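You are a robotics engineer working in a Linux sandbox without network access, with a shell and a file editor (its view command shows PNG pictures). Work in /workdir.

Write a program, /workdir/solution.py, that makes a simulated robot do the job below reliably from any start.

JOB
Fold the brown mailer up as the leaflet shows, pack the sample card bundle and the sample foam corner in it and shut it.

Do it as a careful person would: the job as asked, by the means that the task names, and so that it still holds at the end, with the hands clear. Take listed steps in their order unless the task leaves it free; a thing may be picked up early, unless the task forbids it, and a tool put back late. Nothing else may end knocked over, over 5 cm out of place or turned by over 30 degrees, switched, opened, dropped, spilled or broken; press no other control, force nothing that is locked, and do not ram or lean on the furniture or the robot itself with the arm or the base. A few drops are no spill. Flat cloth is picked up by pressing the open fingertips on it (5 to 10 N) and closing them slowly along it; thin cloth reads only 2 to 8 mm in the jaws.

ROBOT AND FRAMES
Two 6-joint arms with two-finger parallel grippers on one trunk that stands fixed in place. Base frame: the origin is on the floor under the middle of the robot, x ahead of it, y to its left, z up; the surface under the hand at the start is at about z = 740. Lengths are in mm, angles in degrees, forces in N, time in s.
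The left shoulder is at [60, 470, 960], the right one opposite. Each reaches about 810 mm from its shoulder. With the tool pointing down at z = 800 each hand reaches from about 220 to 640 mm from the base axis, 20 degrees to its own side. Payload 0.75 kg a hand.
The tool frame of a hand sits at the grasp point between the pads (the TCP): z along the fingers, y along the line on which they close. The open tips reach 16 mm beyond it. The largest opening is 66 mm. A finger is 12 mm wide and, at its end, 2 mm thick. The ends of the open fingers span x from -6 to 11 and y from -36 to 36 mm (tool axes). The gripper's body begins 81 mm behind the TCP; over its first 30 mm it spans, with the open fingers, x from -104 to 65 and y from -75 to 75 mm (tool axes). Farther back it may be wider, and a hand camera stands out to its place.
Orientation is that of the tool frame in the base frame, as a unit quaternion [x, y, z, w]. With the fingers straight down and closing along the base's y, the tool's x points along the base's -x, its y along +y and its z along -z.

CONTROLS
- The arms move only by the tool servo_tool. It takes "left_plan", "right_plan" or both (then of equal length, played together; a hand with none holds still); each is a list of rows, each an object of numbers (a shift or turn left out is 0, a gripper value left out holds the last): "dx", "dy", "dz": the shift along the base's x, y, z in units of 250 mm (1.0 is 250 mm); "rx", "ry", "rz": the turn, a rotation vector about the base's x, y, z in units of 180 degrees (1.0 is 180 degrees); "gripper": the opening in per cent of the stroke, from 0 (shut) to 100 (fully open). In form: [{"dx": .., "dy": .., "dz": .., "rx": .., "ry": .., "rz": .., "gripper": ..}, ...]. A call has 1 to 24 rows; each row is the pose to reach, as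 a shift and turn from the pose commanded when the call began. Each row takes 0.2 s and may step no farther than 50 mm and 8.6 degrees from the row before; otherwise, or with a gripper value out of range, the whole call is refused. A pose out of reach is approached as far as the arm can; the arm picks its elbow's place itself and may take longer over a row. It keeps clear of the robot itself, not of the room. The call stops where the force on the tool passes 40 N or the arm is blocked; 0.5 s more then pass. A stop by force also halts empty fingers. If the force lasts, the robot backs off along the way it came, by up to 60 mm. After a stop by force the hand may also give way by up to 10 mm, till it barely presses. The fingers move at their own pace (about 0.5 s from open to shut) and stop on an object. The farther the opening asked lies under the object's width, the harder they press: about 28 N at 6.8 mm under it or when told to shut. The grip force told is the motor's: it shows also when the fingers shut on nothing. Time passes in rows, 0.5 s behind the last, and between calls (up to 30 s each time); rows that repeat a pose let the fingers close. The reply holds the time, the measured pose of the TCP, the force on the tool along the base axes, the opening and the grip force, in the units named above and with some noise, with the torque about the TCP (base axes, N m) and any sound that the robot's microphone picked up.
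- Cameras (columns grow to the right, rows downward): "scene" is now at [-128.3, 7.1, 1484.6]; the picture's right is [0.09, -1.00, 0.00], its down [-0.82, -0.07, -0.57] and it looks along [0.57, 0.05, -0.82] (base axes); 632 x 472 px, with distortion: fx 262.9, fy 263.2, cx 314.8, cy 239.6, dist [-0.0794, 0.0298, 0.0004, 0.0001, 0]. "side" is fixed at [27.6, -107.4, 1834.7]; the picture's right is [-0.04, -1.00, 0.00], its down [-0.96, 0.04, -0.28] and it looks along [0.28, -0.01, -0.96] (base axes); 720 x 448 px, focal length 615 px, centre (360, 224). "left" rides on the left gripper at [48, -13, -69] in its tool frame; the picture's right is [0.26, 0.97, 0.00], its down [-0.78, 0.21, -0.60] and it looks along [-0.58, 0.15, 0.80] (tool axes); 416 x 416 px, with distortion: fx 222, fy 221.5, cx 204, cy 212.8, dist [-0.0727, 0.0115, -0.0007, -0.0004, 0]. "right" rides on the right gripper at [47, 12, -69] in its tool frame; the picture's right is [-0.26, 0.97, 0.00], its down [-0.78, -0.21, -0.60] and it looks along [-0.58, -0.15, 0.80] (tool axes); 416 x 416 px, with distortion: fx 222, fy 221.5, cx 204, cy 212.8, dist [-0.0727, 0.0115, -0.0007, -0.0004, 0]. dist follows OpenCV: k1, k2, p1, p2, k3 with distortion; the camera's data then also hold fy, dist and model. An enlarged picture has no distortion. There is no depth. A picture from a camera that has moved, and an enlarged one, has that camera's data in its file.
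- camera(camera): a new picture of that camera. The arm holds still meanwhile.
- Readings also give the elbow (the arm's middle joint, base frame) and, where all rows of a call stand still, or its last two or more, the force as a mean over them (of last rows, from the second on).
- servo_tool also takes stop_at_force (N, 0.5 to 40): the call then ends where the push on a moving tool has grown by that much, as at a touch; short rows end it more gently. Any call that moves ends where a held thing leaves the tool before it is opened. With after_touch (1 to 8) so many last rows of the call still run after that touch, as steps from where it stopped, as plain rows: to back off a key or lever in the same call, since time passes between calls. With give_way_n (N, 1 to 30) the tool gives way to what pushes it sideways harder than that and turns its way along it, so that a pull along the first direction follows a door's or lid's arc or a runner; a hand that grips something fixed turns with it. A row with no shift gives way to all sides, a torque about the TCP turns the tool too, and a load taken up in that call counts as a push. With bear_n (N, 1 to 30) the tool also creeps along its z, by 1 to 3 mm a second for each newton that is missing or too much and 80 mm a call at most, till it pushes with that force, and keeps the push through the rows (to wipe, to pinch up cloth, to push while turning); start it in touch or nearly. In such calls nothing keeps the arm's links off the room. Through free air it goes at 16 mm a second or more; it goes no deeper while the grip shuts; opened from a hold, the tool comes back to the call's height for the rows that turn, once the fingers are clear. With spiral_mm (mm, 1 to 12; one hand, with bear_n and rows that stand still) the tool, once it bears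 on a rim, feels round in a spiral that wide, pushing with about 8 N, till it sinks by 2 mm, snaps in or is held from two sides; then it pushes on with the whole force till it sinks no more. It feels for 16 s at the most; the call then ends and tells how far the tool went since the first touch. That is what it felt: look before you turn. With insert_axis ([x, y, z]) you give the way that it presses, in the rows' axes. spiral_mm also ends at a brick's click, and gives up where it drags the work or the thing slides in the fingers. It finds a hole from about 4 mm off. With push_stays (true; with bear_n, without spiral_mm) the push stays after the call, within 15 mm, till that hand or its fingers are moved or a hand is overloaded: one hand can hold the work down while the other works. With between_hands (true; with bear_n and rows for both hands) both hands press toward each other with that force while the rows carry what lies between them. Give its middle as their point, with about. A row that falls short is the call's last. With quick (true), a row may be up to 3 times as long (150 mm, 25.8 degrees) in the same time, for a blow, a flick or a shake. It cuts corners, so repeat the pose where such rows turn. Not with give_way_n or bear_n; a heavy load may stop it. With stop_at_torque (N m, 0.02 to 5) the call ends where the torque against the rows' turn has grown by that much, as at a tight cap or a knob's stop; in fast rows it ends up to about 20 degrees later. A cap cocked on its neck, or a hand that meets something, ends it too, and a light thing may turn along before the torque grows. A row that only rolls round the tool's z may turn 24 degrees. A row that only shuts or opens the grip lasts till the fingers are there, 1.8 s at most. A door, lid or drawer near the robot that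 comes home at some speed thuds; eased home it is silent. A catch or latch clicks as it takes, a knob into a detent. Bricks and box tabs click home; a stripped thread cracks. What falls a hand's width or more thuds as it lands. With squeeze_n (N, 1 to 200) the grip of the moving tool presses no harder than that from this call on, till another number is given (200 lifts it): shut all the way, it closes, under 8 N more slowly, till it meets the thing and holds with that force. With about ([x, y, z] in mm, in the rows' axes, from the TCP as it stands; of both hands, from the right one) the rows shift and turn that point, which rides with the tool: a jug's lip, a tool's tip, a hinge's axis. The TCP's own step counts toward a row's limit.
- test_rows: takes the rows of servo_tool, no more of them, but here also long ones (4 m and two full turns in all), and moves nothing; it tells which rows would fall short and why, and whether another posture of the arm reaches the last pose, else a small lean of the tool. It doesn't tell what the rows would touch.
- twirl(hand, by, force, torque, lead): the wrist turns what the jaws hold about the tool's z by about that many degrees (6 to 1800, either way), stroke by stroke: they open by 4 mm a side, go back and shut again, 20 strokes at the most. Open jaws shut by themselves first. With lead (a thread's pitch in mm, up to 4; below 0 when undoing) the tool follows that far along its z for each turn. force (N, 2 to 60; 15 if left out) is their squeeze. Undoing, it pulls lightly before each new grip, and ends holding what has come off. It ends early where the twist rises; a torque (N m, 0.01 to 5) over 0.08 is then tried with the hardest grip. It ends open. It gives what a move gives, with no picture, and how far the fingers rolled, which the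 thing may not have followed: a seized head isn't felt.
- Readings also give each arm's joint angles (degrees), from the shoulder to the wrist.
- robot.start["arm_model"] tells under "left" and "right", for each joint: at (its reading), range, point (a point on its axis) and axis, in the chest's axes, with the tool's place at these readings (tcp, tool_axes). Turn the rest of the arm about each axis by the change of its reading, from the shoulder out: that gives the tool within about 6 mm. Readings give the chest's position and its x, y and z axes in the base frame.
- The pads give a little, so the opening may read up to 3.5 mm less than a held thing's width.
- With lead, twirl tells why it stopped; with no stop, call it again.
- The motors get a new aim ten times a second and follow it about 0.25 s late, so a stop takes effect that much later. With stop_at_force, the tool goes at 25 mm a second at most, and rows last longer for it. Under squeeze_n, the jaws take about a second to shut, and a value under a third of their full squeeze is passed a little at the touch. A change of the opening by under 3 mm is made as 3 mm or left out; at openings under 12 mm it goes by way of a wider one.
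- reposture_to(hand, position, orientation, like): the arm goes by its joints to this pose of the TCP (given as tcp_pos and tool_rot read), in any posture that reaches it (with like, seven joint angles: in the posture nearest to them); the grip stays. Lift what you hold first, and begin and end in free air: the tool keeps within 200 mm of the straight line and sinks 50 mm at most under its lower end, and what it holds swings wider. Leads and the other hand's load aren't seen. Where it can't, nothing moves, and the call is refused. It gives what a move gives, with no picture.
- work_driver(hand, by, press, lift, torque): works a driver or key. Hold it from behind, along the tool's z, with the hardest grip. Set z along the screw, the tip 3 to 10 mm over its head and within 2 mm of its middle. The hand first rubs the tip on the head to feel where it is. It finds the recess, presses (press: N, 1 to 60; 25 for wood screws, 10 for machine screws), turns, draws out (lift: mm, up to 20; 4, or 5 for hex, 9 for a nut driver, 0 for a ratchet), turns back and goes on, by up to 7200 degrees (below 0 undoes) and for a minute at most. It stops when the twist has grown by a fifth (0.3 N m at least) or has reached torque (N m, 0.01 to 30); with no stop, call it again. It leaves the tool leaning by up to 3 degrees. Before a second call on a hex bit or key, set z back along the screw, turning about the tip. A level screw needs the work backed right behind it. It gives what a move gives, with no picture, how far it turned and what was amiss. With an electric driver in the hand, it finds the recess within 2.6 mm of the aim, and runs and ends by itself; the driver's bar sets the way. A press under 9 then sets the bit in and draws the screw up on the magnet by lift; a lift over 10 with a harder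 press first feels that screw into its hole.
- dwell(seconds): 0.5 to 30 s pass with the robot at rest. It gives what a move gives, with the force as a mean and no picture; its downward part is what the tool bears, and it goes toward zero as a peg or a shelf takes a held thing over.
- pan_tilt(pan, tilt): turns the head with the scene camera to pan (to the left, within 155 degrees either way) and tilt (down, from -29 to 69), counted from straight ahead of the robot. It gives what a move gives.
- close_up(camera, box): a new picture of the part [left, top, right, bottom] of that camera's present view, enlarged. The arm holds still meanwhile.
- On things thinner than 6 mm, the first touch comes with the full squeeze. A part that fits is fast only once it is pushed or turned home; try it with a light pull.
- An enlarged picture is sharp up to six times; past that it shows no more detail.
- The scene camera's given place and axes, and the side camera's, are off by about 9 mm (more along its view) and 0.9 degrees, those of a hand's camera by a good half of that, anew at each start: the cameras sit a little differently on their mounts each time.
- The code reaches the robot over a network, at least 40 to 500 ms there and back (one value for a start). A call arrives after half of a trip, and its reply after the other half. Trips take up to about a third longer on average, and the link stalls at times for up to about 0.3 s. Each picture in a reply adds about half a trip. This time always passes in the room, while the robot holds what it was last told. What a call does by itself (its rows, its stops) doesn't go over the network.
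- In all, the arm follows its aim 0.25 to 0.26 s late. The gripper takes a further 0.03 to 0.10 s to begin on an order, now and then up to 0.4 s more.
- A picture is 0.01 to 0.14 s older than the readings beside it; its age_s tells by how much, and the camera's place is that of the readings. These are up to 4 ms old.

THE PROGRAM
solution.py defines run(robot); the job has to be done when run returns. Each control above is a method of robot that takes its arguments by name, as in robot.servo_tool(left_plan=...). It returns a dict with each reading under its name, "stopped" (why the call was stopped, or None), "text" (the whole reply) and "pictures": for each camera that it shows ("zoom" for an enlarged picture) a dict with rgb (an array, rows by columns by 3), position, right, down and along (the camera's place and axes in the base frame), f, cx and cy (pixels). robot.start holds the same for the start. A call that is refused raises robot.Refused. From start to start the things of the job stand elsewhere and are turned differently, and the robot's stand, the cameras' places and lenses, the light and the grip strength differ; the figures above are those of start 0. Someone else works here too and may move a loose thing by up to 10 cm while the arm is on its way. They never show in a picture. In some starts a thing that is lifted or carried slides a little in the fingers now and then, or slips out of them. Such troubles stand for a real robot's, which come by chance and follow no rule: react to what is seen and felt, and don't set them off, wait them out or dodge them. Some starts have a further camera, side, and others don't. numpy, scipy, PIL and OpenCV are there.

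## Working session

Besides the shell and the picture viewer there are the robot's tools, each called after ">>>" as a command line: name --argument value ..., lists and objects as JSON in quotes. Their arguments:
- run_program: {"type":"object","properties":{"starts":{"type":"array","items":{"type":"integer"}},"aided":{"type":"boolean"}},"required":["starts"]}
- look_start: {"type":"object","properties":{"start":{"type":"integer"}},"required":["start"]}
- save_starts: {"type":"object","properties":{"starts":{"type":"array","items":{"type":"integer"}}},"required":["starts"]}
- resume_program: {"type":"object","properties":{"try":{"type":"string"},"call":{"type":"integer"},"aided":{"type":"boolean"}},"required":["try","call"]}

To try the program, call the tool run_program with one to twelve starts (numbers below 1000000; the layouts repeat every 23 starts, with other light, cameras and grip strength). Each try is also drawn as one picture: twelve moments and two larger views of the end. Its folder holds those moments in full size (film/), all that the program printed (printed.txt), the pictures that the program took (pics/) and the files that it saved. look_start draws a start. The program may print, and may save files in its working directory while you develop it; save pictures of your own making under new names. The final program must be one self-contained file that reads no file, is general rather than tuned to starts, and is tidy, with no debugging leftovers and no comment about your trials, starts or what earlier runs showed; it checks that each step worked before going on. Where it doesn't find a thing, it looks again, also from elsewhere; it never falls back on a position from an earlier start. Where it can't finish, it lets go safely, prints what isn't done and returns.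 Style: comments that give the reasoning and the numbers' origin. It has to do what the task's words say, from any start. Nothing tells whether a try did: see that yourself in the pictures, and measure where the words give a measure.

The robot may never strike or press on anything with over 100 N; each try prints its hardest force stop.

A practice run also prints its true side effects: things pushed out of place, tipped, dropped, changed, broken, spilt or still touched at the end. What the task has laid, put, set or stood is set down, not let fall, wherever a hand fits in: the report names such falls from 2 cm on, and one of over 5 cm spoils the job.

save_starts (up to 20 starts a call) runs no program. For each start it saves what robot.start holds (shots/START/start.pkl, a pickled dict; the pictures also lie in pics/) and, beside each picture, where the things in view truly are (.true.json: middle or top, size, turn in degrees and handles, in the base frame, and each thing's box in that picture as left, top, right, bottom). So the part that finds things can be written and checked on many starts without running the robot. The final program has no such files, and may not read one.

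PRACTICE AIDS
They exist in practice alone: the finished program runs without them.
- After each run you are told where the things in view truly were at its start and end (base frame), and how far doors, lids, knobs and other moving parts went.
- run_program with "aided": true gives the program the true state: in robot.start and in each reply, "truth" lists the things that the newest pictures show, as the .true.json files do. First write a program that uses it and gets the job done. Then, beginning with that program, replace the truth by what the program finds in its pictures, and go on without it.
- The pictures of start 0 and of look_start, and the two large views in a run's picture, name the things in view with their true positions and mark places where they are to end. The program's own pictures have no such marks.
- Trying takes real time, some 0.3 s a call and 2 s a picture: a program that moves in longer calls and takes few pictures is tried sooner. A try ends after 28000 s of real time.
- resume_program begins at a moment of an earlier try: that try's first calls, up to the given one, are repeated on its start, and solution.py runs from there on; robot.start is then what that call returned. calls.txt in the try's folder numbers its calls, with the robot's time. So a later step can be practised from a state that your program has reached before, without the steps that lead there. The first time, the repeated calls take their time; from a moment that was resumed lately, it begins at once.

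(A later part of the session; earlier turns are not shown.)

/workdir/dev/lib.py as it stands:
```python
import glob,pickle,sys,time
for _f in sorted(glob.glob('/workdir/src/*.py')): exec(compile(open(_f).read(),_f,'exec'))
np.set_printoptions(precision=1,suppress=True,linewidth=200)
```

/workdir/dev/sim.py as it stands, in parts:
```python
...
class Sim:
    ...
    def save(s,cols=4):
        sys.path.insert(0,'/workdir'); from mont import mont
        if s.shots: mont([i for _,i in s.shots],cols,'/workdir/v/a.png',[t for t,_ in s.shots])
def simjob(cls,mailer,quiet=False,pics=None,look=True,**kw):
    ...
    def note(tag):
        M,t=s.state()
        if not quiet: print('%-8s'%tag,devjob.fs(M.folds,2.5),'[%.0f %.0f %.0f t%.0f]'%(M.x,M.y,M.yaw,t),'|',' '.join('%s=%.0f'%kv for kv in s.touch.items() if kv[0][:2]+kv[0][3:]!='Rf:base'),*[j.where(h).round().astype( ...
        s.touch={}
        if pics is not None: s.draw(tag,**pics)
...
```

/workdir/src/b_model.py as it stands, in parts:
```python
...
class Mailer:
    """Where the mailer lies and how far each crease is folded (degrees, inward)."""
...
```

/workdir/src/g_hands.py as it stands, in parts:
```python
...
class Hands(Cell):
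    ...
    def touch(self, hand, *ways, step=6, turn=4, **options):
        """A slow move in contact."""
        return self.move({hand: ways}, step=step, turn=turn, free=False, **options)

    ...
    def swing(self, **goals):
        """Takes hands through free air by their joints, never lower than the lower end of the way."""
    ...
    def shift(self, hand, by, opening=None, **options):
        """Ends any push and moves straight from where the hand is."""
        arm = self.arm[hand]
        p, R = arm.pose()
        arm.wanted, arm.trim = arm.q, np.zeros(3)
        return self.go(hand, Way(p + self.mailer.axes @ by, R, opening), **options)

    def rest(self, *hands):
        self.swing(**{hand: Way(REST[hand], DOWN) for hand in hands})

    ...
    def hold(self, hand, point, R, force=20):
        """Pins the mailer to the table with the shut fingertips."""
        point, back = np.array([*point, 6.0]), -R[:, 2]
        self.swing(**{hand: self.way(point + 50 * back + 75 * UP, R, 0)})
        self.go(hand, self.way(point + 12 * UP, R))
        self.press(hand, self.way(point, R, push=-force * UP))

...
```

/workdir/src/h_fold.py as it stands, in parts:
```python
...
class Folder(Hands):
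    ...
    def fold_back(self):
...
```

```bash
cd /workdir; cat dev/devjob.py dev/sim.py dev/s1.py dev/q.py dev/coll.py dev/dry.py dev/show.py
```

```text
from lib import *
import os
SHORT={'front wall':'front','back wall':'back','lid':'lid','tuck flap':'flap'}
for _h in HANDS: SHORT.update({_h+' outer wall':_h+' outer',_h+' wall top':_h+' top',_h+' inner wall':_h+' inner',_h+' front ear':_h+' front ear',_h+' back ear':_h+' back ear',_h+' lid wing':_h+' wing'})
def tfolds(truth): return {SHORT[t['name'][13:]]:t['now'] for t in truth or [] if 'now' in t}
def tpose(truth):
    for t in truth or []:
        if t['name']=='brown mailer': return t['centre'][:2]+[t['yaw'],t['tilt']]
    return []
def ab(n): return ''.join(w[0] for w in n.split()) if ' ' in n else n
def fs(f,lim=1.5): return ' '.join('%s=%.0f'%(ab(k),v) for k,v in sorted(f.items()) if abs(v)>lim)
class Rec:
    def __init__(s,robot): s.robot=robot; s.start=robot.start; s.log=[]; s.n=0; s.truth=None; s.job=None; s.tag=''; s.Refused=robot.Refused
    def __getattr__(s,name):
        f=getattr(s.robot,name)
        def call(**kw):
            r=f(**kw); s.n+=1
            if r.get('stopped'): print('STOP',s.n,r['stopped'])
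            if 'sound' in r.get('text','').lower() or 'click' in r.get('text','').lower(): print('HEARD',s.n,[l for l in r['text'].split('\n') if 'sound' in l.lower() or 'click' in l.lower()])
            for c,p in (r.get('pictures') or {}).items():
                if name not in('camera','close_up'): continue
                s.truth=r.get('truth'); p=dict(p); p['truth']=s.truth; p['tag']=s.tag; p['n']=s.n; p['state']={k:v for k,v in s.job.reply.items() if k not in('pictures','text','truth','arm_model')}
                j=s.job; p['scene_error']=j.scene_error; p['mailer']=j.mailer and (j.mailer.x,j.mailer.y,j.mailer.yaw,dict(j.mailer.folds)); p['errors']={h:j.arm[h].errors for h in HANDS}
                s.log.append((kw.get('camera')+('_zoom' if c=='zoom' else ''),p))
            return r
        return call
def begin(robot,cls,ck=None):
    rec=Rec(robot)
    if ck:
        d=pickle.load(open(ck,'rb')); j=object.__new__(cls); j.__dict__.update(d['job']); j.robot=rec; rec.n=d['n']; j.reply=d['reply']
    else: j=cls(rec)
    rec.job=j; return j
def check(j,name):
    if getattr(j,'dry',0): return
    d={k:v for k,v in j.__dict__.items() if k not in('robot','reply','play','move')}
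    pickle.dump(dict(job=d,n=j.robot.n,reply={k:v for k,v in j.reply.items() if k!='pictures'}),open('ck_%s.pkl'%name,'wb')); print('CK',name,j.robot.n)
def end(j): pickle.dump(j.robot.log,open('log.pkl','wb'))
def peek(j,tag,P=None,rad=150):
    j.robot.tag=tag
    if P is None: v=j.mailer_view(j.mailer)
    else: v=j.close_up(j.mailer.world(np.array(P)+rad*np.array([[1,0,0],[-1,0,0],[0,1,0],[0,-1,0]])))
    j.robot.tag=''; f=tfolds(j.robot.truth); print(tag,'|',fs(f),tpose(j.robot.truth)); return v,f
def tip(j,h,t=TIP): p,R=j.arm[h].pose(); return j.mailer.local(p+R@t)
def rep(j,h,tag='',t=TIP):
    a=j.arm[h]; p,R=a.pose(a.wanted); print(tag,h[0],'want',j.mailer.local(p+R@t),'at',tip(j,h,t),'F',a.force@j.mailer.axes)
def at(j,P,R,g=None,t=TIP,F=(0,0,0)):
    R=j.mailer.axes@R; return Way(j.mailer.world(P)-R@t,R,g,j.mailer.axes@F)
class Dry:
    start=None; Refused=Exception
    def dwell(s,**k): return s.job.reply
def dry(j):
    def play(commands,**o):
        for h,p in commands.items():
            a=j.arm[h]; a.command=p[-1][0]; a.q=a.command+a.lag(a.command,0)
            for q,g in p:
                if g is not None: a.opening=a.width=g
            P,R=a.pose(); z=min((P+R@(TIP+[0,s*a.opening/2,0]))[2] for s in(-1,1)); a.force=np.array([0,0,3*max(0,2-z)])
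        return True
    for a in j.arm.values(): a.lag_terms=a.lag_terms*0; a.learn=lambda k:0; a.lead=lambda q,p:0*q
    j.play=play; j.close_up=lambda *a,**k:None; j.picture=lambda *a,**k:None; j.mailer_view=lambda *a,**k:None
    j.fit_mailer=lambda v,g,*a,**k:(g,300,1.0); j.robot.robot.job=j; j.dry=True
_begin=begin
def begin(robot,cls,ck=None):
    if isinstance(robot,Dry) and not ck:
        robot.start=pickle.load(open('/workdir/shots/12/start.pkl','rb')); j=_begin(robot,cls); j.mailer=Mailer(*eval(os.environ.get('M','387,130,-88')))
        for h,a in j.arm.items(): a.q=a.wanted=a.command=a.solve(REST[h],DOWN,a.q)
        j.prepare=lambda:None
    else: j=_begin(robot,cls,ck)
    if isinstance(robot,Dry): dry(j)
    return j

def trace(j):
    move=j.move; j.robot.moves=[]
    def wrapped(ways,**o):
        q0={h:j.arm[h].q for h in ways}; ok=move(ways,**o)
        for h in ways:
            a=j.arm[h]; p,R,pts,ax=a.chain(a.q)
            j.robot.moves.append(dict(h=h,q=a.q,q0=q0[h],qc=a.command,want=a.wanted,s=a.heading,g=a.load(a.q),F=a.force,T=np.array(j.reply.get(h+'_wrist_torque',[0,0,0])),free=o.get('free',True),J=np.r_[np.cross(ax,p-pts).T,ax.T],R=R,tag=j.robot.tag,n=j.robot.n))
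        return ok
    j.move=wrapped
def end(j):
    pickle.dump(j.robot.log,open('log.pkl','wb')); pickle.dump(j.robot.__dict__.get('moves',[]),open('moves.pkl','wb'))
def tf(j,n=None,P=(0,-60,30),r=110):
    j.close_up(j.mailer.world(np.array(P)+r*np.array([[1,0,0],[-1,0,0],[0,1,0],[0,-1,0]]))); f=tfolds(j.robot.truth)
    return f.get(n,np.nan) if n else fs(f)
def hover(j,h,w,tol=0.8):
    a=j.arm[h]; off=np.zeros(3)
    for k in range(4):
        j.move({h:[Way(w.p+off,w.R,w.opening)]},free=k==0); e=w.p-a.pose()[0]
        if np.abs(e[:2]).max()<tol: break
        off=off+e*[1,1,0]
    return j.mailer.axes.T@off
def relook(j,tag='look'):
    v,f=peek(j,tag); j.mailer=j.fit_mailer(v,j.mailer.but(f))[0]
def wait(j,s): j.take(j.robot.dwell(seconds=s))
def note(j,tag):
    j.robot.tag=tag; j.close_up(j.mailer.world(np.array([[230,0,0],[-230,0,0],[0,200,100],[0,-120,0]]))); j.robot.tag=''
    if getattr(j,'dry',0): return
    s=' '.join('%s%s w%.0f F%s'%(h[0],np.round(j.where(h)).astype(int).tolist(),j.arm[h].width,np.round(j.arm[h].force@j.mailer.axes).astype(int).tolist()) for h in HANDS if j.where(h)[2]<170).replace(', ',',')
    print(' ',tag,s,'|',fs(tfolds(j.robot.truth)),str(tpose(j.robot.truth)).replace('.0','').replace(' ',''))
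Hands.note=note
def relook(j,tag='look',dryf=None):
    if getattr(j,'dry',0): j.mailer=j.mailer.but(dryf); return
    j.robot.tag=tag; v=j.mailer_view(j.mailer); j.robot.tag=''; f=tfolds(j.robot.truth); m,c,s=j.fit_mailer(v,j.mailer.but(f),slack=14); j.mailer=m
    print(tag,'|',fs(f),tpose(j.robot.truth),'fit %.0f %.0f %.1f n%d %.2f'%(m.x,m.y,m.yaw,c,s))
def fold(j,**f):
    j.mailer=j.mailer.but({k.replace('_',' '):v for k,v in f.items()})
from lib import *
import mujoco
NAMES=[n for n in PANELS if n!='base']
def kof(n):
    L={'front':180,'back':180,'lid':164,'flap':156}.get(n) or {'outer':116,'top':108,'inner':45,'ear':58,'wing':70}[n.split()[-1]]
    return 3.2e-5*L*57.3
def f(v): return ' '.join('%.5f'%x for x in np.ravel(v))
def build(mu=0.9,mut=0.5):
    meshes=[]
    def panel(n):
        P=PANELS[n]; o=P['outline'].copy()
        if n=='front': o=np.array([(-90,-56.6),(-90,-119),(90,-119),(90,-56.6)])
        if n=='base': o=o*[91.7/93.2,1]
        V=np.array([[x,y,z] for x,y in o for z in (0.2,2.8)])/1000; meshes.append('<mesh name="%s" vertex="%s"/>'%(n,f(V)))
        A=abs(cv2.contourArea(o.astype(np.float32)))*1e-6
        s='<body name="%s">'%n+('<freejoint name="base"/>' if n=='base' else '<joint name="%s" pos="%s" axis="%s" stiffness="%f" damping="0.004" armature="4e-5"/>'%(n,f(P['crease']/1000),f(P['axis']),5*kof(n)))
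        if len(o)==4 and n!='x': lo,hi=o.min(0),o.max(0); s+='<geom name="%s" type="box" pos="%s" size="%s" mass="%f"/>'%(n,f(np.r_[(lo+hi)/2,1.5]/1000),f(np.r_[(hi-lo)/2,1.3]/1000),A*0.5)
        else: s+='<geom name="%s" type="mesh" mesh="%s" mass="%f"/>'%(n,n,A*0.5)
        return s+''.join(panel(c) for c in NAMES if PANELS[c]['parent']==n)+'</body>'
    def box(n,x,y,z): b=np.array([x,y,z])/1000; return '<geom class="h" name="%s" type="box" pos="%s" size="%s"/>'%(n,f(b.mean(1)),f((b[:,1]-b[:,0])/2))
    body=panel('base'); act=''
    for s in(-1,1):
        V=[[2.5+x*(5.5+0.32*min(d,73)),s*y,16-d] for d in(0,58,73,97) for x in(-1,1) for y in(0.087*min(d,73),min(1.8+0.43*d,27))]
        meshes.append('<mesh name="f%d" vertex="%s"/>'%(s,f(np.array(V)/1000)))
    for h in HANDS:
        cy=13*SIDE[h]; H=h[0].upper()
        body+='<body name="%s" gravcomp="1"><joint name="%s" type="free" damping="0"/><inertial pos="0 0 0" mass="1.5" diaginertia=".02 .02 .02"/>'%(h,h)+box(H+'rail',(-25,25),(-77,77),(-110,-81))+box(H+'cam',(30,68),(cy-18,cy+18),(-105,-62))+box(H+'d405',(-104,-25),(-23,23),(-150,-95))+box(H+'wrist',(-30,30),(-30,30),(-220,-110))
        for s in(-1,1):
            body+='<body gravcomp="1"><joint name="%s%d" type="slide" axis="0 %d 0" damping="250" armature=".3"/><inertial pos="0 0 0" mass=".05" diaginertia="1e-4 1e-4 1e-4"/><geom class="h" name="%sf%s" type="mesh" mesh="f%d"/></body>'%(h,s,s,H,'+' if s>0 else '-',s)
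            act+='<position name="%s%d" joint="%s%d" kp="8000" forcerange="-28 28"/>'%(h,s,h,s)
        body+='</body>'
    ex=''.join('<exclude body1="%s inner" body2="%s outer"/>'%(h,h) for h in HANDS)
    eq=''.join('<joint joint1="%s1" joint2="%s-1" solref=".004 1"/>'%(h,h) for h in HANDS)
    return mujoco.MjModel.from_xml_string(f'''<mujoco><compiler angle="radian"/><option timestep="0.001" integrator="implicitfast" cone="elliptic" impratio="5"><flag multiccd="enable"/></option>
<default><geom friction="{mut}" solref="0.003 1" solimp=".97 .995 .001" contype="1" conaffinity="3"/><default class="h"><geom friction="{mu}" contype="2" conaffinity="1" mass="0"/></default></default>
<asset>{''.join(meshes)}</asset><worldbody><geom name="table" type="plane" size="2 2 1" pos="0 0 .0002"/>{body}</worldbody><contact>{ex}</contact><equality>{eq}</equality><actuator>{act}</actuator></mujoco>''')
def quat(R): return np.roll(Rotation.from_matrix(R).as_quat(),1)
class Sim:
    def __init__(s,j,mu=0.9,mut=0.5,off=(0,0,0)):
        s.j=j; s.m=m=build(mu,mut); s.d=d=mujoco.MjData(m); M=j.mailer; s.off=np.array(off,float); s.shots=[]; s.touch={}; s.latched=set()
        d.joint('base').qpos=np.r_[M.x/1000,M.y/1000,0,quat(M.axes)]; s.adr=np.array([m.joint(n).qposadr[0] for n in NAMES])
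        a=np.radians([M.folds[n] for n in NAMES]); d.qpos[s.adr]=a; s.r=np.where(a>0.1,a-0.12,0)+np.array([0.09*(n=='back')*np.cos(x)*(x>0.1) for n,x in zip(NAMES,a)]); s.anchor=a+(a-s.r)/4; m.qpos_spring[s.adr]=a; s.peak=a.copy(); s.loose=np.ones(len(a),bool)
        s.goal={}
        for h in HANDS:
            A=j.arm[h]; p,R=A.pose(); d.joint(h).qpos=np.r_[(p+s.off)/1000,quat(R)]; A.command=A.q; s.goal[h]=(A.q,A.opening)
            A.lag_terms=A.lag_terms*0; A.learn=lambda k:0; A.__dict__.pop('lead',None)
            for k in(-1,1): d.joint(h+str(k)).qpos=A.opening/2000
        j.play=s.play; j.sim=s; mujoco.mj_forward(m,d)
    def pose(s,h): b=s.d.body(h); return b.xpos*1000-s.off,b.xmat.reshape(3,3).copy()
    def state(s):
        b=s.d.body('base'); R=b.xmat.reshape(3,3); return Mailer(b.xpos[0]*1000,b.xpos[1]*1000,np.degrees(np.arctan2(R[1,0],R[0,0])),dict(zip(NAMES,np.degrees(s.d.qpos[s.adr])))),np.degrees(np.arccos(min(1,R[2,2])))
    def row(s,new,n=40):
        m,d=s.m,s.d; C={}
        for h in HANDS:
            A=s.j.arm[h]; q0,g0=s.goal[h]; q1,g1=new.get(h,(q0,g0)); g1=g0 if g1 is None else g1; s.goal[h]=(q1,g1)
            (p0,R0),(p1,R1)=A.pose(q0),A.pose(q1); t,_,pts,ax=A.chain(q1); J=np.r_[np.cross(ax,t-pts).T/1000,ax.T]
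            K=np.linalg.inv(J@np.diag(GIVE)@J.T+np.diag([1.5e-4]*3+[3e-3]*3)); C[h]=(p0,R0,p1,turn_between(R0,R1),K,g0,g1)
        for i in range(n):
            u=(i+1)/n
            for h,(p0,R0,p1,v,K,g0,g1) in C.items():
                p,R=s.pose(h); e=np.r_[(p0+u*(p1-p0)-p)/1000,cv2.Rodrigues(spin(v*u)@R0@R.T)[0].ravel()]; vel=d.joint(h).qvel
                W=K@e; s.j.arm[h].force=-W[:3]; d.body(h).xfrc_applied=W-np.r_[120*(vel[:3]-(p1-p0)/(5*n)),2*(R@vel[3:]-v/(0.005*n))]
                for k in(-1,1): d.actuator(h+str(k)).ctrl=(g0+u*(g1-g0))/2000-(0.004 if g1==0 else 0)*0
            mujoco.mj_step(m,d,5); a=d.qpos[s.adr]; r=s.r; s.peak=np.maximum(s.peak,a)
            s.r=np.minimum(np.maximum(r,np.minimum(0.62*a-0.28,0.5*a)),a+0.44); s.anchor=s.anchor.clip(a-0.035,a+0.035); m.qpos_spring[s.adr]=np.where(s.loose,(s.r+4*s.anchor)/5,np.pi/2)
            if i%10==9:
                F=np.zeros(6)
                for c in range(d.ncon):
                    g=sorted(m.geom(k).name for k in d.contact[c].geom); mujoco.mj_contactForce(m,d,c,F)
                    if F[0]>0.3 and ('table' not in g or g[0][0] in 'LR'): k=':'.join(''.join(w[0] for w in x.split()) if ' ' in x else x for x in g); s.touch[k]=max(s.touch.get(k,0),F[0])
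    def play(s,commands,**o):
        for i in range(max(map(len,commands.values()))): s.row({h:p[min(i,len(p)-1)] for h,p in commands.items()})
        s.row({})
        for h in HANDS:
            A=s.j.arm[h]; A.command,A.opening=s.goal[h]; q=A.solve(*s.pose(h),A.command,limited=False); A.q=A.command if q is None else q; A.width=s.d.joint(h+'1').qpos[0]*2000
        return True
    def latch(s,names):
        for n in names: k=s.m.joint(n); k.stiffness=30; k.damping=0.3; k.armature=2e-3; s.loose[NAMES.index(n)]=False; s.m.qpos_spring[k.qposadr]=np.pi/2
    def draw(s,tag,eye=(-330,-420,420),at=(-20,20,50),fo=480,size=(340,260)):
        M=s.j.mailer; e=M.world(eye); z=unit(M.world(at)-e); x=unit(np.cross(z,UP)); B=np.c_[x,np.cross(z,x),z]; m,d=s.m,s.d
        w,hh=size[0]//2,size[1]//2; im=np.zeros((hh,w,3),np.uint8); u,v=np.meshgrid(np.arange(w)-w/2,np.arange(hh)-hh/2)
        rays=np.stack([u,v,np.full(u.shape,fo/2)],-1).reshape(-1,3)@B.T; rays/=np.linalg.norm(rays,axis=1,keepdims=True)
        gid=np.zeros(len(rays),np.int32); dist=np.zeros(len(rays))
        e=e/1000
        for i,r in enumerate(rays): dist[i]=mujoco.mj_ray(m,d,e,r,None,1,-1,gid[i:i+1])
        P=(rays*dist[:,None]).reshape(hh,w,3); N=np.cross(np.gradient(P,axis=0),np.gradient(P,axis=1)); N/=np.linalg.norm(N,axis=2,keepdims=True)+1e-12
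        rs=np.random.RandomState(1); col=np.array([(90,110,150) if m.geom(g).name=='table' else (110,110,110) if m.geom(g).name[0] in 'LR' else np.array([225,180,120])+rs.randint(-45,30,3) for g in range(m.ngeom)])
        im=(col[gid].reshape(hh,w,3)*(0.55+0.45*np.abs(N@unit([0.3,0.5,0.8])))[...,None]).clip(0,255).astype(np.uint8)
        s.shots.append((tag,cv2.resize(im,size)))
    def save(s,cols=4):
        sys.path.insert(0,'/workdir'); from mont import mont
        if s.shots: mont([i for _,i in s.shots],cols,'/workdir/v/a.png',[t for t,_ in s.shots])
def simjob(cls,mailer,quiet=False,pics=None,look=True,**kw):
    import devjob,coll
    j=coll.mock(cls,mailer); s=Sim(j,**kw); j.dry=True; j.reply=dict(j.reply); j.wait=lambda t:[s.row({}) for _ in range(2)]
    if look and not quiet: coll.watch(j,False)
    def note(tag):
        M,t=s.state()
        if not quiet: print('%-8s'%tag,devjob.fs(M.folds,2.5),'[%.0f %.0f %.0f t%.0f]'%(M.x,M.y,M.yaw,t),'|',' '.join('%s=%.0f'%kv for kv in s.touch.items() if kv[0][:2]+kv[0][3:]!='Rf:base'),*[j.where(h).round().astype(int) for h in HANDS if j.where(h)[2]<150 and not j.arm[h].push[2]<-15])
        s.touch={}
        if pics is not None: s.draw(tag,**pics)
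    def look(*a,**k): j.mailer=s.state()[0]
    j.note=note; j.look=look; return j
from sim import *
def test(back=19,quiet=False,**kw):
    j=simjob(Folder,Mailer(350,90,-75,{'back':back,'front':22,'left inner':24,'right inner':24}),quiet,pics=None if quiet else dict(eye=(-260,520,420),at=(-40,70,70)),**kw)
    j.hold('right',(62,-42),aim([-0.7,0.35,-1],[0.4,1,0])); j.fold_back(); j.note('end')
    j.sim.save()
test()
from coll import *
J=mock(Hands,Mailer(350,90,-75))
def qq(h,M,p,fingers,cam,g=0):
    J.mailer=Mailer(*M); w=J.way(p,aim(fingers,cam),g); a=J.arm[h]; q=a.posture(w.p,w.R)
    return 'X' if q is None else np.degrees(q).round().astype(int).tolist()
if __name__=='__main__':
    print(np.degrees(J.arm['left'].limits).round().tolist())
    for M in ((350,90,-75),(350,60,-70),(385,50,-90)):
      for f in ([-0.7,0.35,-1],[-0.7,0.1,-1],[-0.4,0.2,-1],[-0.7,-0.1,-1],[-0.25,0.5,-1]):
        print(M,f,*[qq('right',M,(62,-42,4),f,c) for c in ([0.4,1,0],[0,-1,0])])
from lib import *
from scipy.spatial import cKDTree
def boxpts(x,y,z,s=12):
    g=[np.linspace(a,b,max(2,int(abs(b-a)/s)+2)) for a,b in (x,y,z)]; P=np.stack(np.meshgrid(*g,indexing='ij'),-1).reshape(-1,3)
    lo,hi=P.min(0),P.max(0); return P[((P==lo)|(P==hi)).any(1)]
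def hand_cloud(hand,g):
    parts={}
    for s,n in ((-1,'f-'),(1,'f+')):
        P=[]
        for d in list(range(0,74,5))+[85,97]:
            w=5.5+0.32*min(d,73)
            P+=[[2.5+x,s*(g/2+y),16-d] for x in np.linspace(-w,w,3+int(w/6)) for y in (0.087*min(d,73),min(1.8+0.43*d,27))]
        parts[n]=np.array(P)
    cy=13*SIDE[hand]
    parts['rail']=boxpts((-25,25),(-77,77),(-110,-81)); parts['cam']=boxpts((30,68),(cy-18,cy+18),(-105,-62))
    parts['d405']=boxpts((-104,-25),(-23,23),(-150,-95)); parts['wrist']=boxpts((-30,30),(-30,30),(-220,-110),18)
    return parts
def cloud(arm,q,g):
    p,R=arm.pose(q); parts={k:p+v@R.T for k,v in hand_cloud(arm.hand,g).items()}
    _,_,pts,_=arm.chain(q); a,b=pts[2],pts[4]; u=unit(b-a); v=unit(np.cross(u,[0,0.1,1])); w=np.cross(u,v)
    parts['forearm']=np.array([a+(b-a)*t+32*(np.cos(k)*v+np.sin(k)*w) for t in np.linspace(0,1,14) for k in np.arange(0,6.2,0.8)])
    return parts
def boxdist(P,lo,hi):
    d=np.maximum(np.array(lo)-P,P-np.array(hi)); return np.where((d<0).all(1),d.max(1),np.linalg.norm(d.clip(0),axis=1))
def panel_dist(m,P,names=None):
    out={}
    for n,(R,t) in m.placed().items():
        if names and n not in names: continue
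        L=(P-t)@R; o=PANELS[n]['outline']; near=(L[:,:2]>o.min(0)-25).all(1)&(L[:,:2]<o.max(0)+25).all(1)&(abs(L[:,2])<25)
        if not near.any(): continue
        c=o.astype(np.float32); d=np.array([max(0,-cv2.pointPolygonTest(c,(float(x),float(y)),True)) for x,y in L[near,:2]])
        out[n]=np.hypot(d,L[near,2]-1.5).min()-1.5
    return out
def audit(j,qs,gs,panels=False):
    C={h:cloud(j.arm[h],qs[h],gs[h]) for h in HANDS}; out={}
    A={h:np.vstack(list(C[h].values())) for h in HANDS}; N={h:np.concatenate([[k]*len(v) for k,v in C[h].items()]) for h in HANDS}
    d,i=cKDTree(A['left']).query(A['right']); k=d.argmin(); out['arms']=(d[k],N['left'][i[k]]+'/'+N['right'][k],18)
    for h in HANDS:
        d=boxdist(A[h],[-400,-605,-100],[185,605,93]); out[h[0]+' deck']=(d.min(),N[h][d.argmin()],10)
        d=boxdist(A[h]-np.outer(A[h][:,2],[0.3,0,0]),[495,-700,-100],[900,50,265]); out[h[0]+' leaflet']=(d.min(),N[h][d.argmin()],10)
        k=~np.isin(N[h],['f-','f+']); out[h[0]+' table']=(A[h][k,2].min(),N[h][k][A[h][k,2].argmin()],12)
        out[h[0]+' q5']=(abs(np.degrees(qs[h][4])),'',14); a=j.arm[h]
        lim=np.degrees(np.minimum(qs[h]-a.limits[:,0],a.limits[:,1]-qs[h])); out[h[0]+' lim']=(lim.min(),'j%d'%lim.argmin(),8)
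        out[h[0]+' reach']=(np.degrees(np.radians(168.7)-qs[h][2]),'',22)
        if panels and j.mailer:
            for part,P in C[h].items():
                if panels=='body' and part in('f-','f+'): continue
                for n,d in panel_dist(j.mailer,P).items(): out['%s %s:%s'%(h[0],part,n)]=(d,'',6)
    return out
def watch(j,panels='body'):
    play=j.play
    def wrapped(commands,**o):
        worst={}; gs={h:j.arm[h].opening for h in HANDS}
        for i in range(max(map(len,commands.values()))):
            qs={h:j.arm[h].q for h in HANDS}
            for h,p in commands.items():
                q,g=p[min(i,len(p)-1)]; qs[h]=q+j.arm[h].lag(q,0)-j.arm[h].lead(q,getattr(j,'_push',{}).get(h,j.arm[h].push)); gs[h]=gs[h] if g is None else g
            for k,v in audit(j,qs,gs,panels).items():
                if v[0]<v[2] and (k=='arms' or k[0] in [h[0] for h in commands]) and v[0]<worst.get(k,(1e9,))[0]: worst[k]=v
        s=' '.join('%s=%.0f%s;'%(k,v[0],v[1] and '('+v[1]+')') for k,v in worst.items())
        if s and s!=getattr(watch,'last',''): print('   !',*[('%s:%d'%(f.name,f.lineno)) for f in __import__('traceback').extract_stack() if f.name not in('wrapped','move','wm') and 'workdir' in f.filename and 'dev' not in f.filename][-2:],s)
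        watch.last=s
        return play(commands,**o)
    j.play=wrapped
    move=j.move
    def wm(ways,**o):
        j._push={h:(w[-1].push+j.arm[h].push)/2 for h,w in ways.items()}
        return move(ways,**o)
    j.move=wm
class Mock:
    Refused=Exception
    def __init__(s,st=12): s.start=pickle.load(open('/workdir/shots/%d/start.pkl'%st,'rb'))
def mock(cls,m,st=12):
    j=cls(Mock(st)); j.mailer=m
    for h,a in j.arm.items(): a.q=a.wanted=a.command=a.solve(REST[h],DOWN,a.q)
    def play(commands,**o):
        for h,p in commands.items():
            a=j.arm[h]; a.q=a.command=p[-1][0]
            for q,g in p:
                if g is not None: a.opening=a.width=g
        return True
    j.play=play; return j
import sys,os,runpy; sys.path.insert(0,'/workdir/dev')
import devjob
os.makedirs('/tmp/dry',exist_ok=True); os.chdir('/tmp/dry')
runpy.run_path('/workdir/solution.py')['run'](devjob.Dry())
import sys,glob,pickle,numpy as np,cv2
sys.path.insert(0,'/workdir')
from mont import *
def last(): return sorted(glob.glob('/workdir/runs/*'),key=lambda p:int(p.split('/')[-1].split('_')[0]))[-1]
def rundir(a):
    if a=='-': return last()
    n,_,s=str(a).partition(':'); return sorted(glob.glob('/workdir/runs/%03d_start%s'%(int(n),s or '*')))[0]
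if __name__=='__main__':
    d=rundir(sys.argv[1]); L=pickle.load(open(d+'/log.pkl','rb'))
    cols=int(sys.argv[2]); sc=float(sys.argv[3]); idx=eval(sys.argv[4]) if len(sys.argv)>4 else range(len(L))
    idx=[i for i in idx if i<len(L)]
    ims=[cv2.resize(L[i][1]['rgb'],None,fx=sc,fy=sc,interpolation=cv2.INTER_AREA) for i in idx]
    mont(ims,cols,'/workdir/v/a.png',[f"{i} {L[i][1].get('tag','')}" for i in idx]); print(d,len(L))
```

View /workdir/start0/pics/000_scene.png

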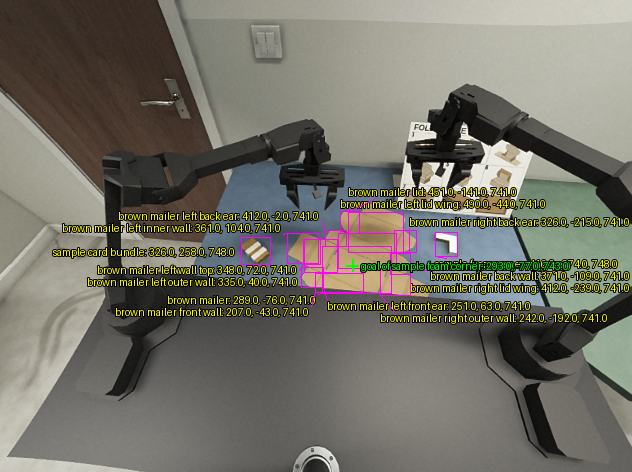

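```bash
cd /workdir/dev; cat > s1.py <<'E'
from sim import *
def test(back=19,quiet=False,**kw):
    j=simjob(Folder,Mailer(350,90,-75,{'back':back,'front':22,'left inner':24,'right inner':24}),quiet,pics=None if quiet else dict(eye=(-260,520,420),at=(-40,70,70)),**kw)
    j.hold('right',(62,-42),aim([-0.4,0.2,-1],[0.4,1,0])); j.fold_back(); j.note('end')
    j.sim.save()
test()
E
time python3 s1.py; python3 q.py
```

```text
in       back=18 front=22 li=24 ri=24 [350 90 -75 t0] |  [-66 232  27]
   ! fold_back:157 touch:26 l lim=6(j1);
35       back=32 front=22 li=24 lid=9 ri=24 [350 90 -75 t1] | Lf+:flap=3 Lf-:flap=2 [-57 195  98]
70       back=66 front=22 li=24 lw=5 lid=23 ri=24 [349 90 -74 t0] | Lf-:flap=2 Lf-:lid=7 Lf-:lw=4 [-62  84  71]
135      back=122 front=22 li=24 lw=5 lid=-9 ri=24 [348 90 -74 t0] | Lf-:lid=8 Lf-:back=12 Rrail:lid=1 Rcam:rw=1 [-51  32  40]
free     back=69 front=22 li=24 lw=6 lid=4 ri=24 [263 39 -51 t0] | Lf-:back=11 Rrail:lid=1 Rcam:rw=1 Rrail:flap=2 Ld405:flap=1 [-47  11  27]
166      back=68 front=22 li=24 lw=6 lid=3 ri=24 [263 39 -51 t0] | Ld405:flap=0 Ld405:lid=0 Lf+:table=3 [-50   9   4]
back     back=66 front=22 li=24 lw=6 lid=3 ri=24 [263 39 -51 t0] |  [-62  87  54]
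end      back=66 front=22 li=24 lw=6 lid=3 ri=24 [263 39 -51 t0] |  [-201  133  114]
[[-175.0, 175.0], [-104.0, 70.0], [2.0, 178.0], [-175.0, 175.0], [-105.0, 126.0], [-175.0, 175.0]]
(350, 90, -75) [-0.7, 0.35, -1] [57, 41, 100, 78, 13, 171] [56, 41, 99, 76, 14, -25]
(350, 90, -75) [-0.7, 0.1, -1] [53, 44, 92, 56, 29, -169] [52, 44, 91, 55, 30, -7]
(350, 90, -75) [-0.4, 0.2, -1] [59, 43, 89, 18, 27, -128] [58, 43, 88, 18, 27, 31]
(350, 90, -75) [-0.7, -0.1, -1] [50, 48, 84, 49, 43, -163] [50, 48, 82, 49, 43, -2]
(350, 90, -75) [-0.25, 0.5, -1] [66, 42, 92, -34, 22, -74] [66, 42, 92, -32, 22, 82]
(350, 60, -70) [-0.7, 0.35, -1] [52, 39, 105, 83, 19, 158] [51, 39, 104, 80, 19, -38]
(350, 60, -70) [-0.7, 0.1, -1] X [48, 43, 95, 57, 34, -17]
(350, 60, -70) [-0.4, 0.2, -1] [55, 40, 95, 26, 26, -144] [55, 40, 94, 26, 27, 15]
(350, 60, -70) [-0.7, -0.1, -1] [47, 46, 87, 49, 46, -171] [46, 47, 85, 49, 47, -9]
(350, 60, -70) [-0.25, 0.5, -1] [63, 38, 101, -32, 15, -82] [62, 38, 100, -30, 15, 73]
(385, 50, -90) [-0.7, 0.35, -1] [57, 38, 106, 123, 5, 138] [56, 38, 106, 117, 5, -54]
(385, 50, -90) [-0.7, 0.1, -1] [52, 40, 101, 66, 18, -169] [51, 40, 101, 65, 19, -7]
(385, 50, -90) [-0.4, 0.2, -1] [58, 40, 95, 6, 21, -106] [57, 40, 95, 7, 22, 53]
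(385, 50, -90) [-0.7, -0.1, -1] [48, 42, 95, 58, 31, -162] [48, 43, 94, 57, 32, -1]
(385, 50, -90) [-0.25, 0.5, -1] [66, 41, 94, -42, 27, -54] [65, 41, 94, -42, 27, 103]
real	0m7.164s
user	0m6.720s
sys	0m0.202s
```

```bash
cd /workdir/dev; cat > s1.py <<'E'
from sim import *
def fold_back(self,leave=145,F=1.0):
    def at(angle, radius, back, X=-62, force=0, steer=None):
        a, d = np.radians([angle, steer or angle])
        return self.way([X, HALF_Y + radius * np.cos(a), 1.5 + radius * np.sin(a)], aim(-np.array(back), -UP), 0,
                        push=F*force * np.array([0, -np.sin(d), np.cos(d)]))
    low, flat, steep = (-0.75, 0.38, 0.55), (-0.85, 0.45, 0.28), (-0.5, 0.5, 0.7)
    self.swing(left=at(29, 220, low, -150))
    self.go('left', at(8, 190, low, -115))
    self.touch('left', at(8.3, 177, low, -66), step=10)
    self.touch('left', at(20, 172, flat, -56), at(35, 168, flat, -56, 1), step=12)
    self.touch('left', at(52, 150, flat, -56, 2), at(62, 110, flat, force=2), at(70, 68, flat, force=4), step=12)
    self.note('70')
    self.touch('left', at(85, 56, flat, force=6), at(100, 53, (-0.8, 0.42, 0.42), force=8), at(115, 52, (-0.65, 0.5, 0.57), -55, 9))
    self.note('115')
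    self.touch('left', at(130, 50, steep, -50, 11, 140),at(leave, 49, steep, -45, 13, 170))
    self.note('leave')
    self.shift('right', 10 * UP, step=6, free=False); self.note('up')
    self.shift('right', [110,0,35]); self.rest('right')
    self.note('free')
    self.touch('left', at(166, 47, steep, -45, 11, 180))
    self.note('166')
    self.touch('left', at(150, 48, steep, -45, 5, 180), at(120, 50, steep, -50), at(85, 55, (-0.65, 0.5, 0.57)), at(60, 60, (-0.65, 0.5, 0.57)), step=12)
    self.note('back')
    self.go('left', at(56, 135, (-0.65, 0.5, 0.57), -200))
def test(back=19,quiet=False,hp=(76,-44),hf=[-0.8,0.05,-1],hc=[0.3,1,0],fk={},**kw):
    j=simjob(Folder,Mailer(350,90,-75,{'back':back,'front':22,'left inner':24,'right inner':24}),quiet,pics=None if quiet else dict(eye=(-60,-520,420),at=(20,20,70)),**kw)
    j.hold('right',hp,aim(hf,hc)); fold_back(j,**fk); j.note('end')
    j.sim.save(); return j
if __name__=='__main__':
  test(hf=[-0.8,-0.1,-1],hc=[0,1,0.0])
E
time python3 s1.py
```

```text
Traceback (most recent call last):
  File "/workdir/dev/s1.py", line 31, in <module>
    test(hf=[-0.8,-0.1,-1],hc=[0,1,0.0])
    ~~~~^^^^^^^^^^^^^^^^^^^^^^^^^^^^^^^^
  File "/workdir/dev/s1.py", line 28, in test
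    j.hold('right',hp,aim(hf,hc)); fold_back(j,**fk); j.note('end')
    ~~~~~~^^^^^^^^^^^^^^^^^^^^^^^
  File "/workdir/src/g_hands.py", line 74, in hold
    self.swing(**{hand: self.way(point + 50 * back + 75 * UP, R, 0)})
    ~~~~~~~~~~^^^^^^^^^^^^^^^^^^^^^^^^^^^^^^^^^^^^^^^^^^^^^^^^^^^^^^^
  File "/workdir/src/g_hands.py", line 39, in swing
    raise Failed(f'the {hand} arm does not reach {np.round(goal.p + TABLE)}')
lib.Failed: the right arm does not reach [340. -34. 873.]

real	0m0.621s
user	0m0.614s
sys	0m0.100s
```

View /workdir/v/a.png

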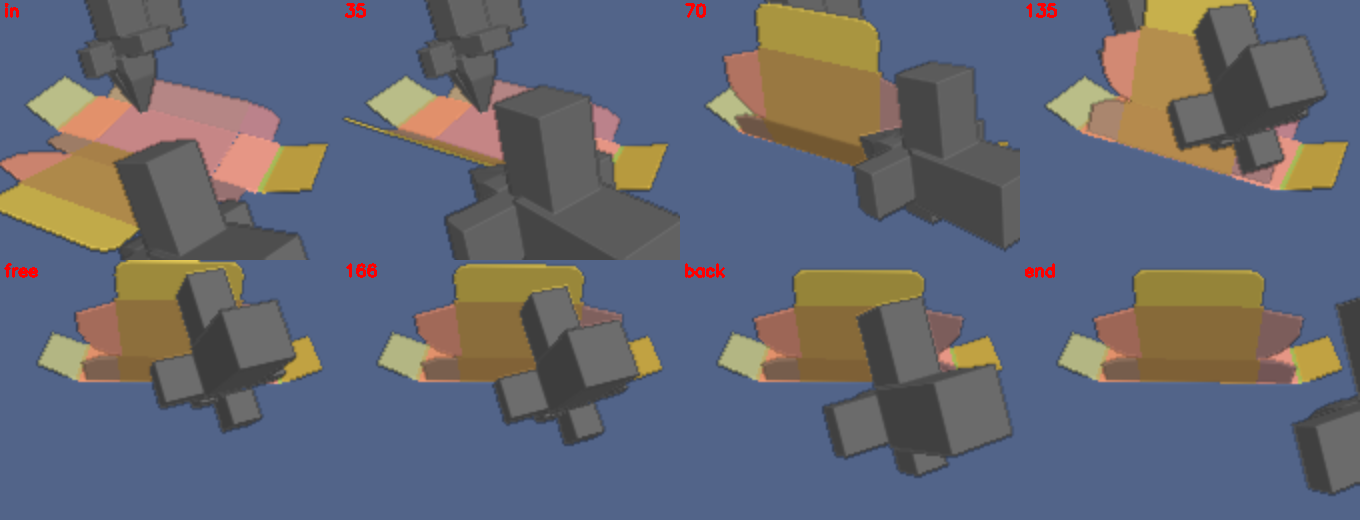

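```bash
cd /workdir/dev; sed -i 's/hc=\[0,1,0.0\]/hc=[0.6,1,0.0]/' s1.py; time python3 s1.py
```

```text
   ! press:69 touch:26 r table=12(cam);
   ! touch:26 l lim=6(j1);
70       back=66 front=22 li=24 lw=5 lid=25 ri=24 [349 90 -75 t0] | Lf+:flap=1 Lf-:flap=2 Lf-:lid=9 Lf-:lw=3 [-61  84  72]
115      back=113 front=22 li=24 lw=5 lid=-12 ri=24 rw=-8 [348 90 -74 t0] | Lf-:lid=10 Lf-:back=9 Rrail:rw=2 [-57  35  54]
leave    back=125 front=22 li=24 lw=5 lid=-30 ri=24 rw=-14 [348 90 -74 t0] | Lf-:back=24 Rrail:rw=9 [-50  31  38]
up       back=125 front=22 li=24 lw=5 lid=-30 ri=24 rw=-14 [348 89 -74 t0] | Lf-:back=17 Rrail:rw=4 [-49  33  35] [ 78 -49  14]Traceback (most recent call last):
  File "/workdir/dev/s1.py", line 31, in <module>
    test(hf=[-0.8,-0.1,-1],hc=[0.6,1,0.0])
    ~~~~^^^^^^^^^^^^^^^^^^^^^^^^^^^^^^^^^^
  File "/workdir/dev/s1.py", line 28, in test
    j.hold('right',hp,aim(hf,hc)); fold_back(j,**fk); j.note('end')
                                   ~~~~~~~~~^^^^^^^^
  File "/workdir/dev/s1.py", line 19, in fold_back
    self.shift('right', [110,0,35]); self.rest('right')
    ~~~~~~~~~~^^^^^^^^^^^^^^^^^^^^^
  File "/workdir/src/g_hands.py", line 51, in shift
    return self.go(hand, Way(p + self.mailer.axes @ by, R, opening), **options)
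           ~~~~~~~^^^^^^^^^^^^^^^^^^^^^^^^^^^^^^^^^^^^^^^^^^^^^^^^^^^^^^^^^^^^^
  File "/workdir/src/g_hands.py", line 22, in go
    return self.move({hand: ways}, **options)
           ~~~~~~~~~^^^^^^^^^^^^^^^^^^^^^^^^^
  File "/workdir/dev/coll.py", line 68, in wm
    return move(ways,**o)
  File "/workdir/src/d_arm.py", line 205, in move
    raise Failed(f'the {hand} arm does not reach {np.round(pose[0] + TABLE)}')
lib.Failed: the right arm does not reach [ 353. -113.  802.]

real	0m4.670s
user	0m4.698s
sys	0m0.087s
```

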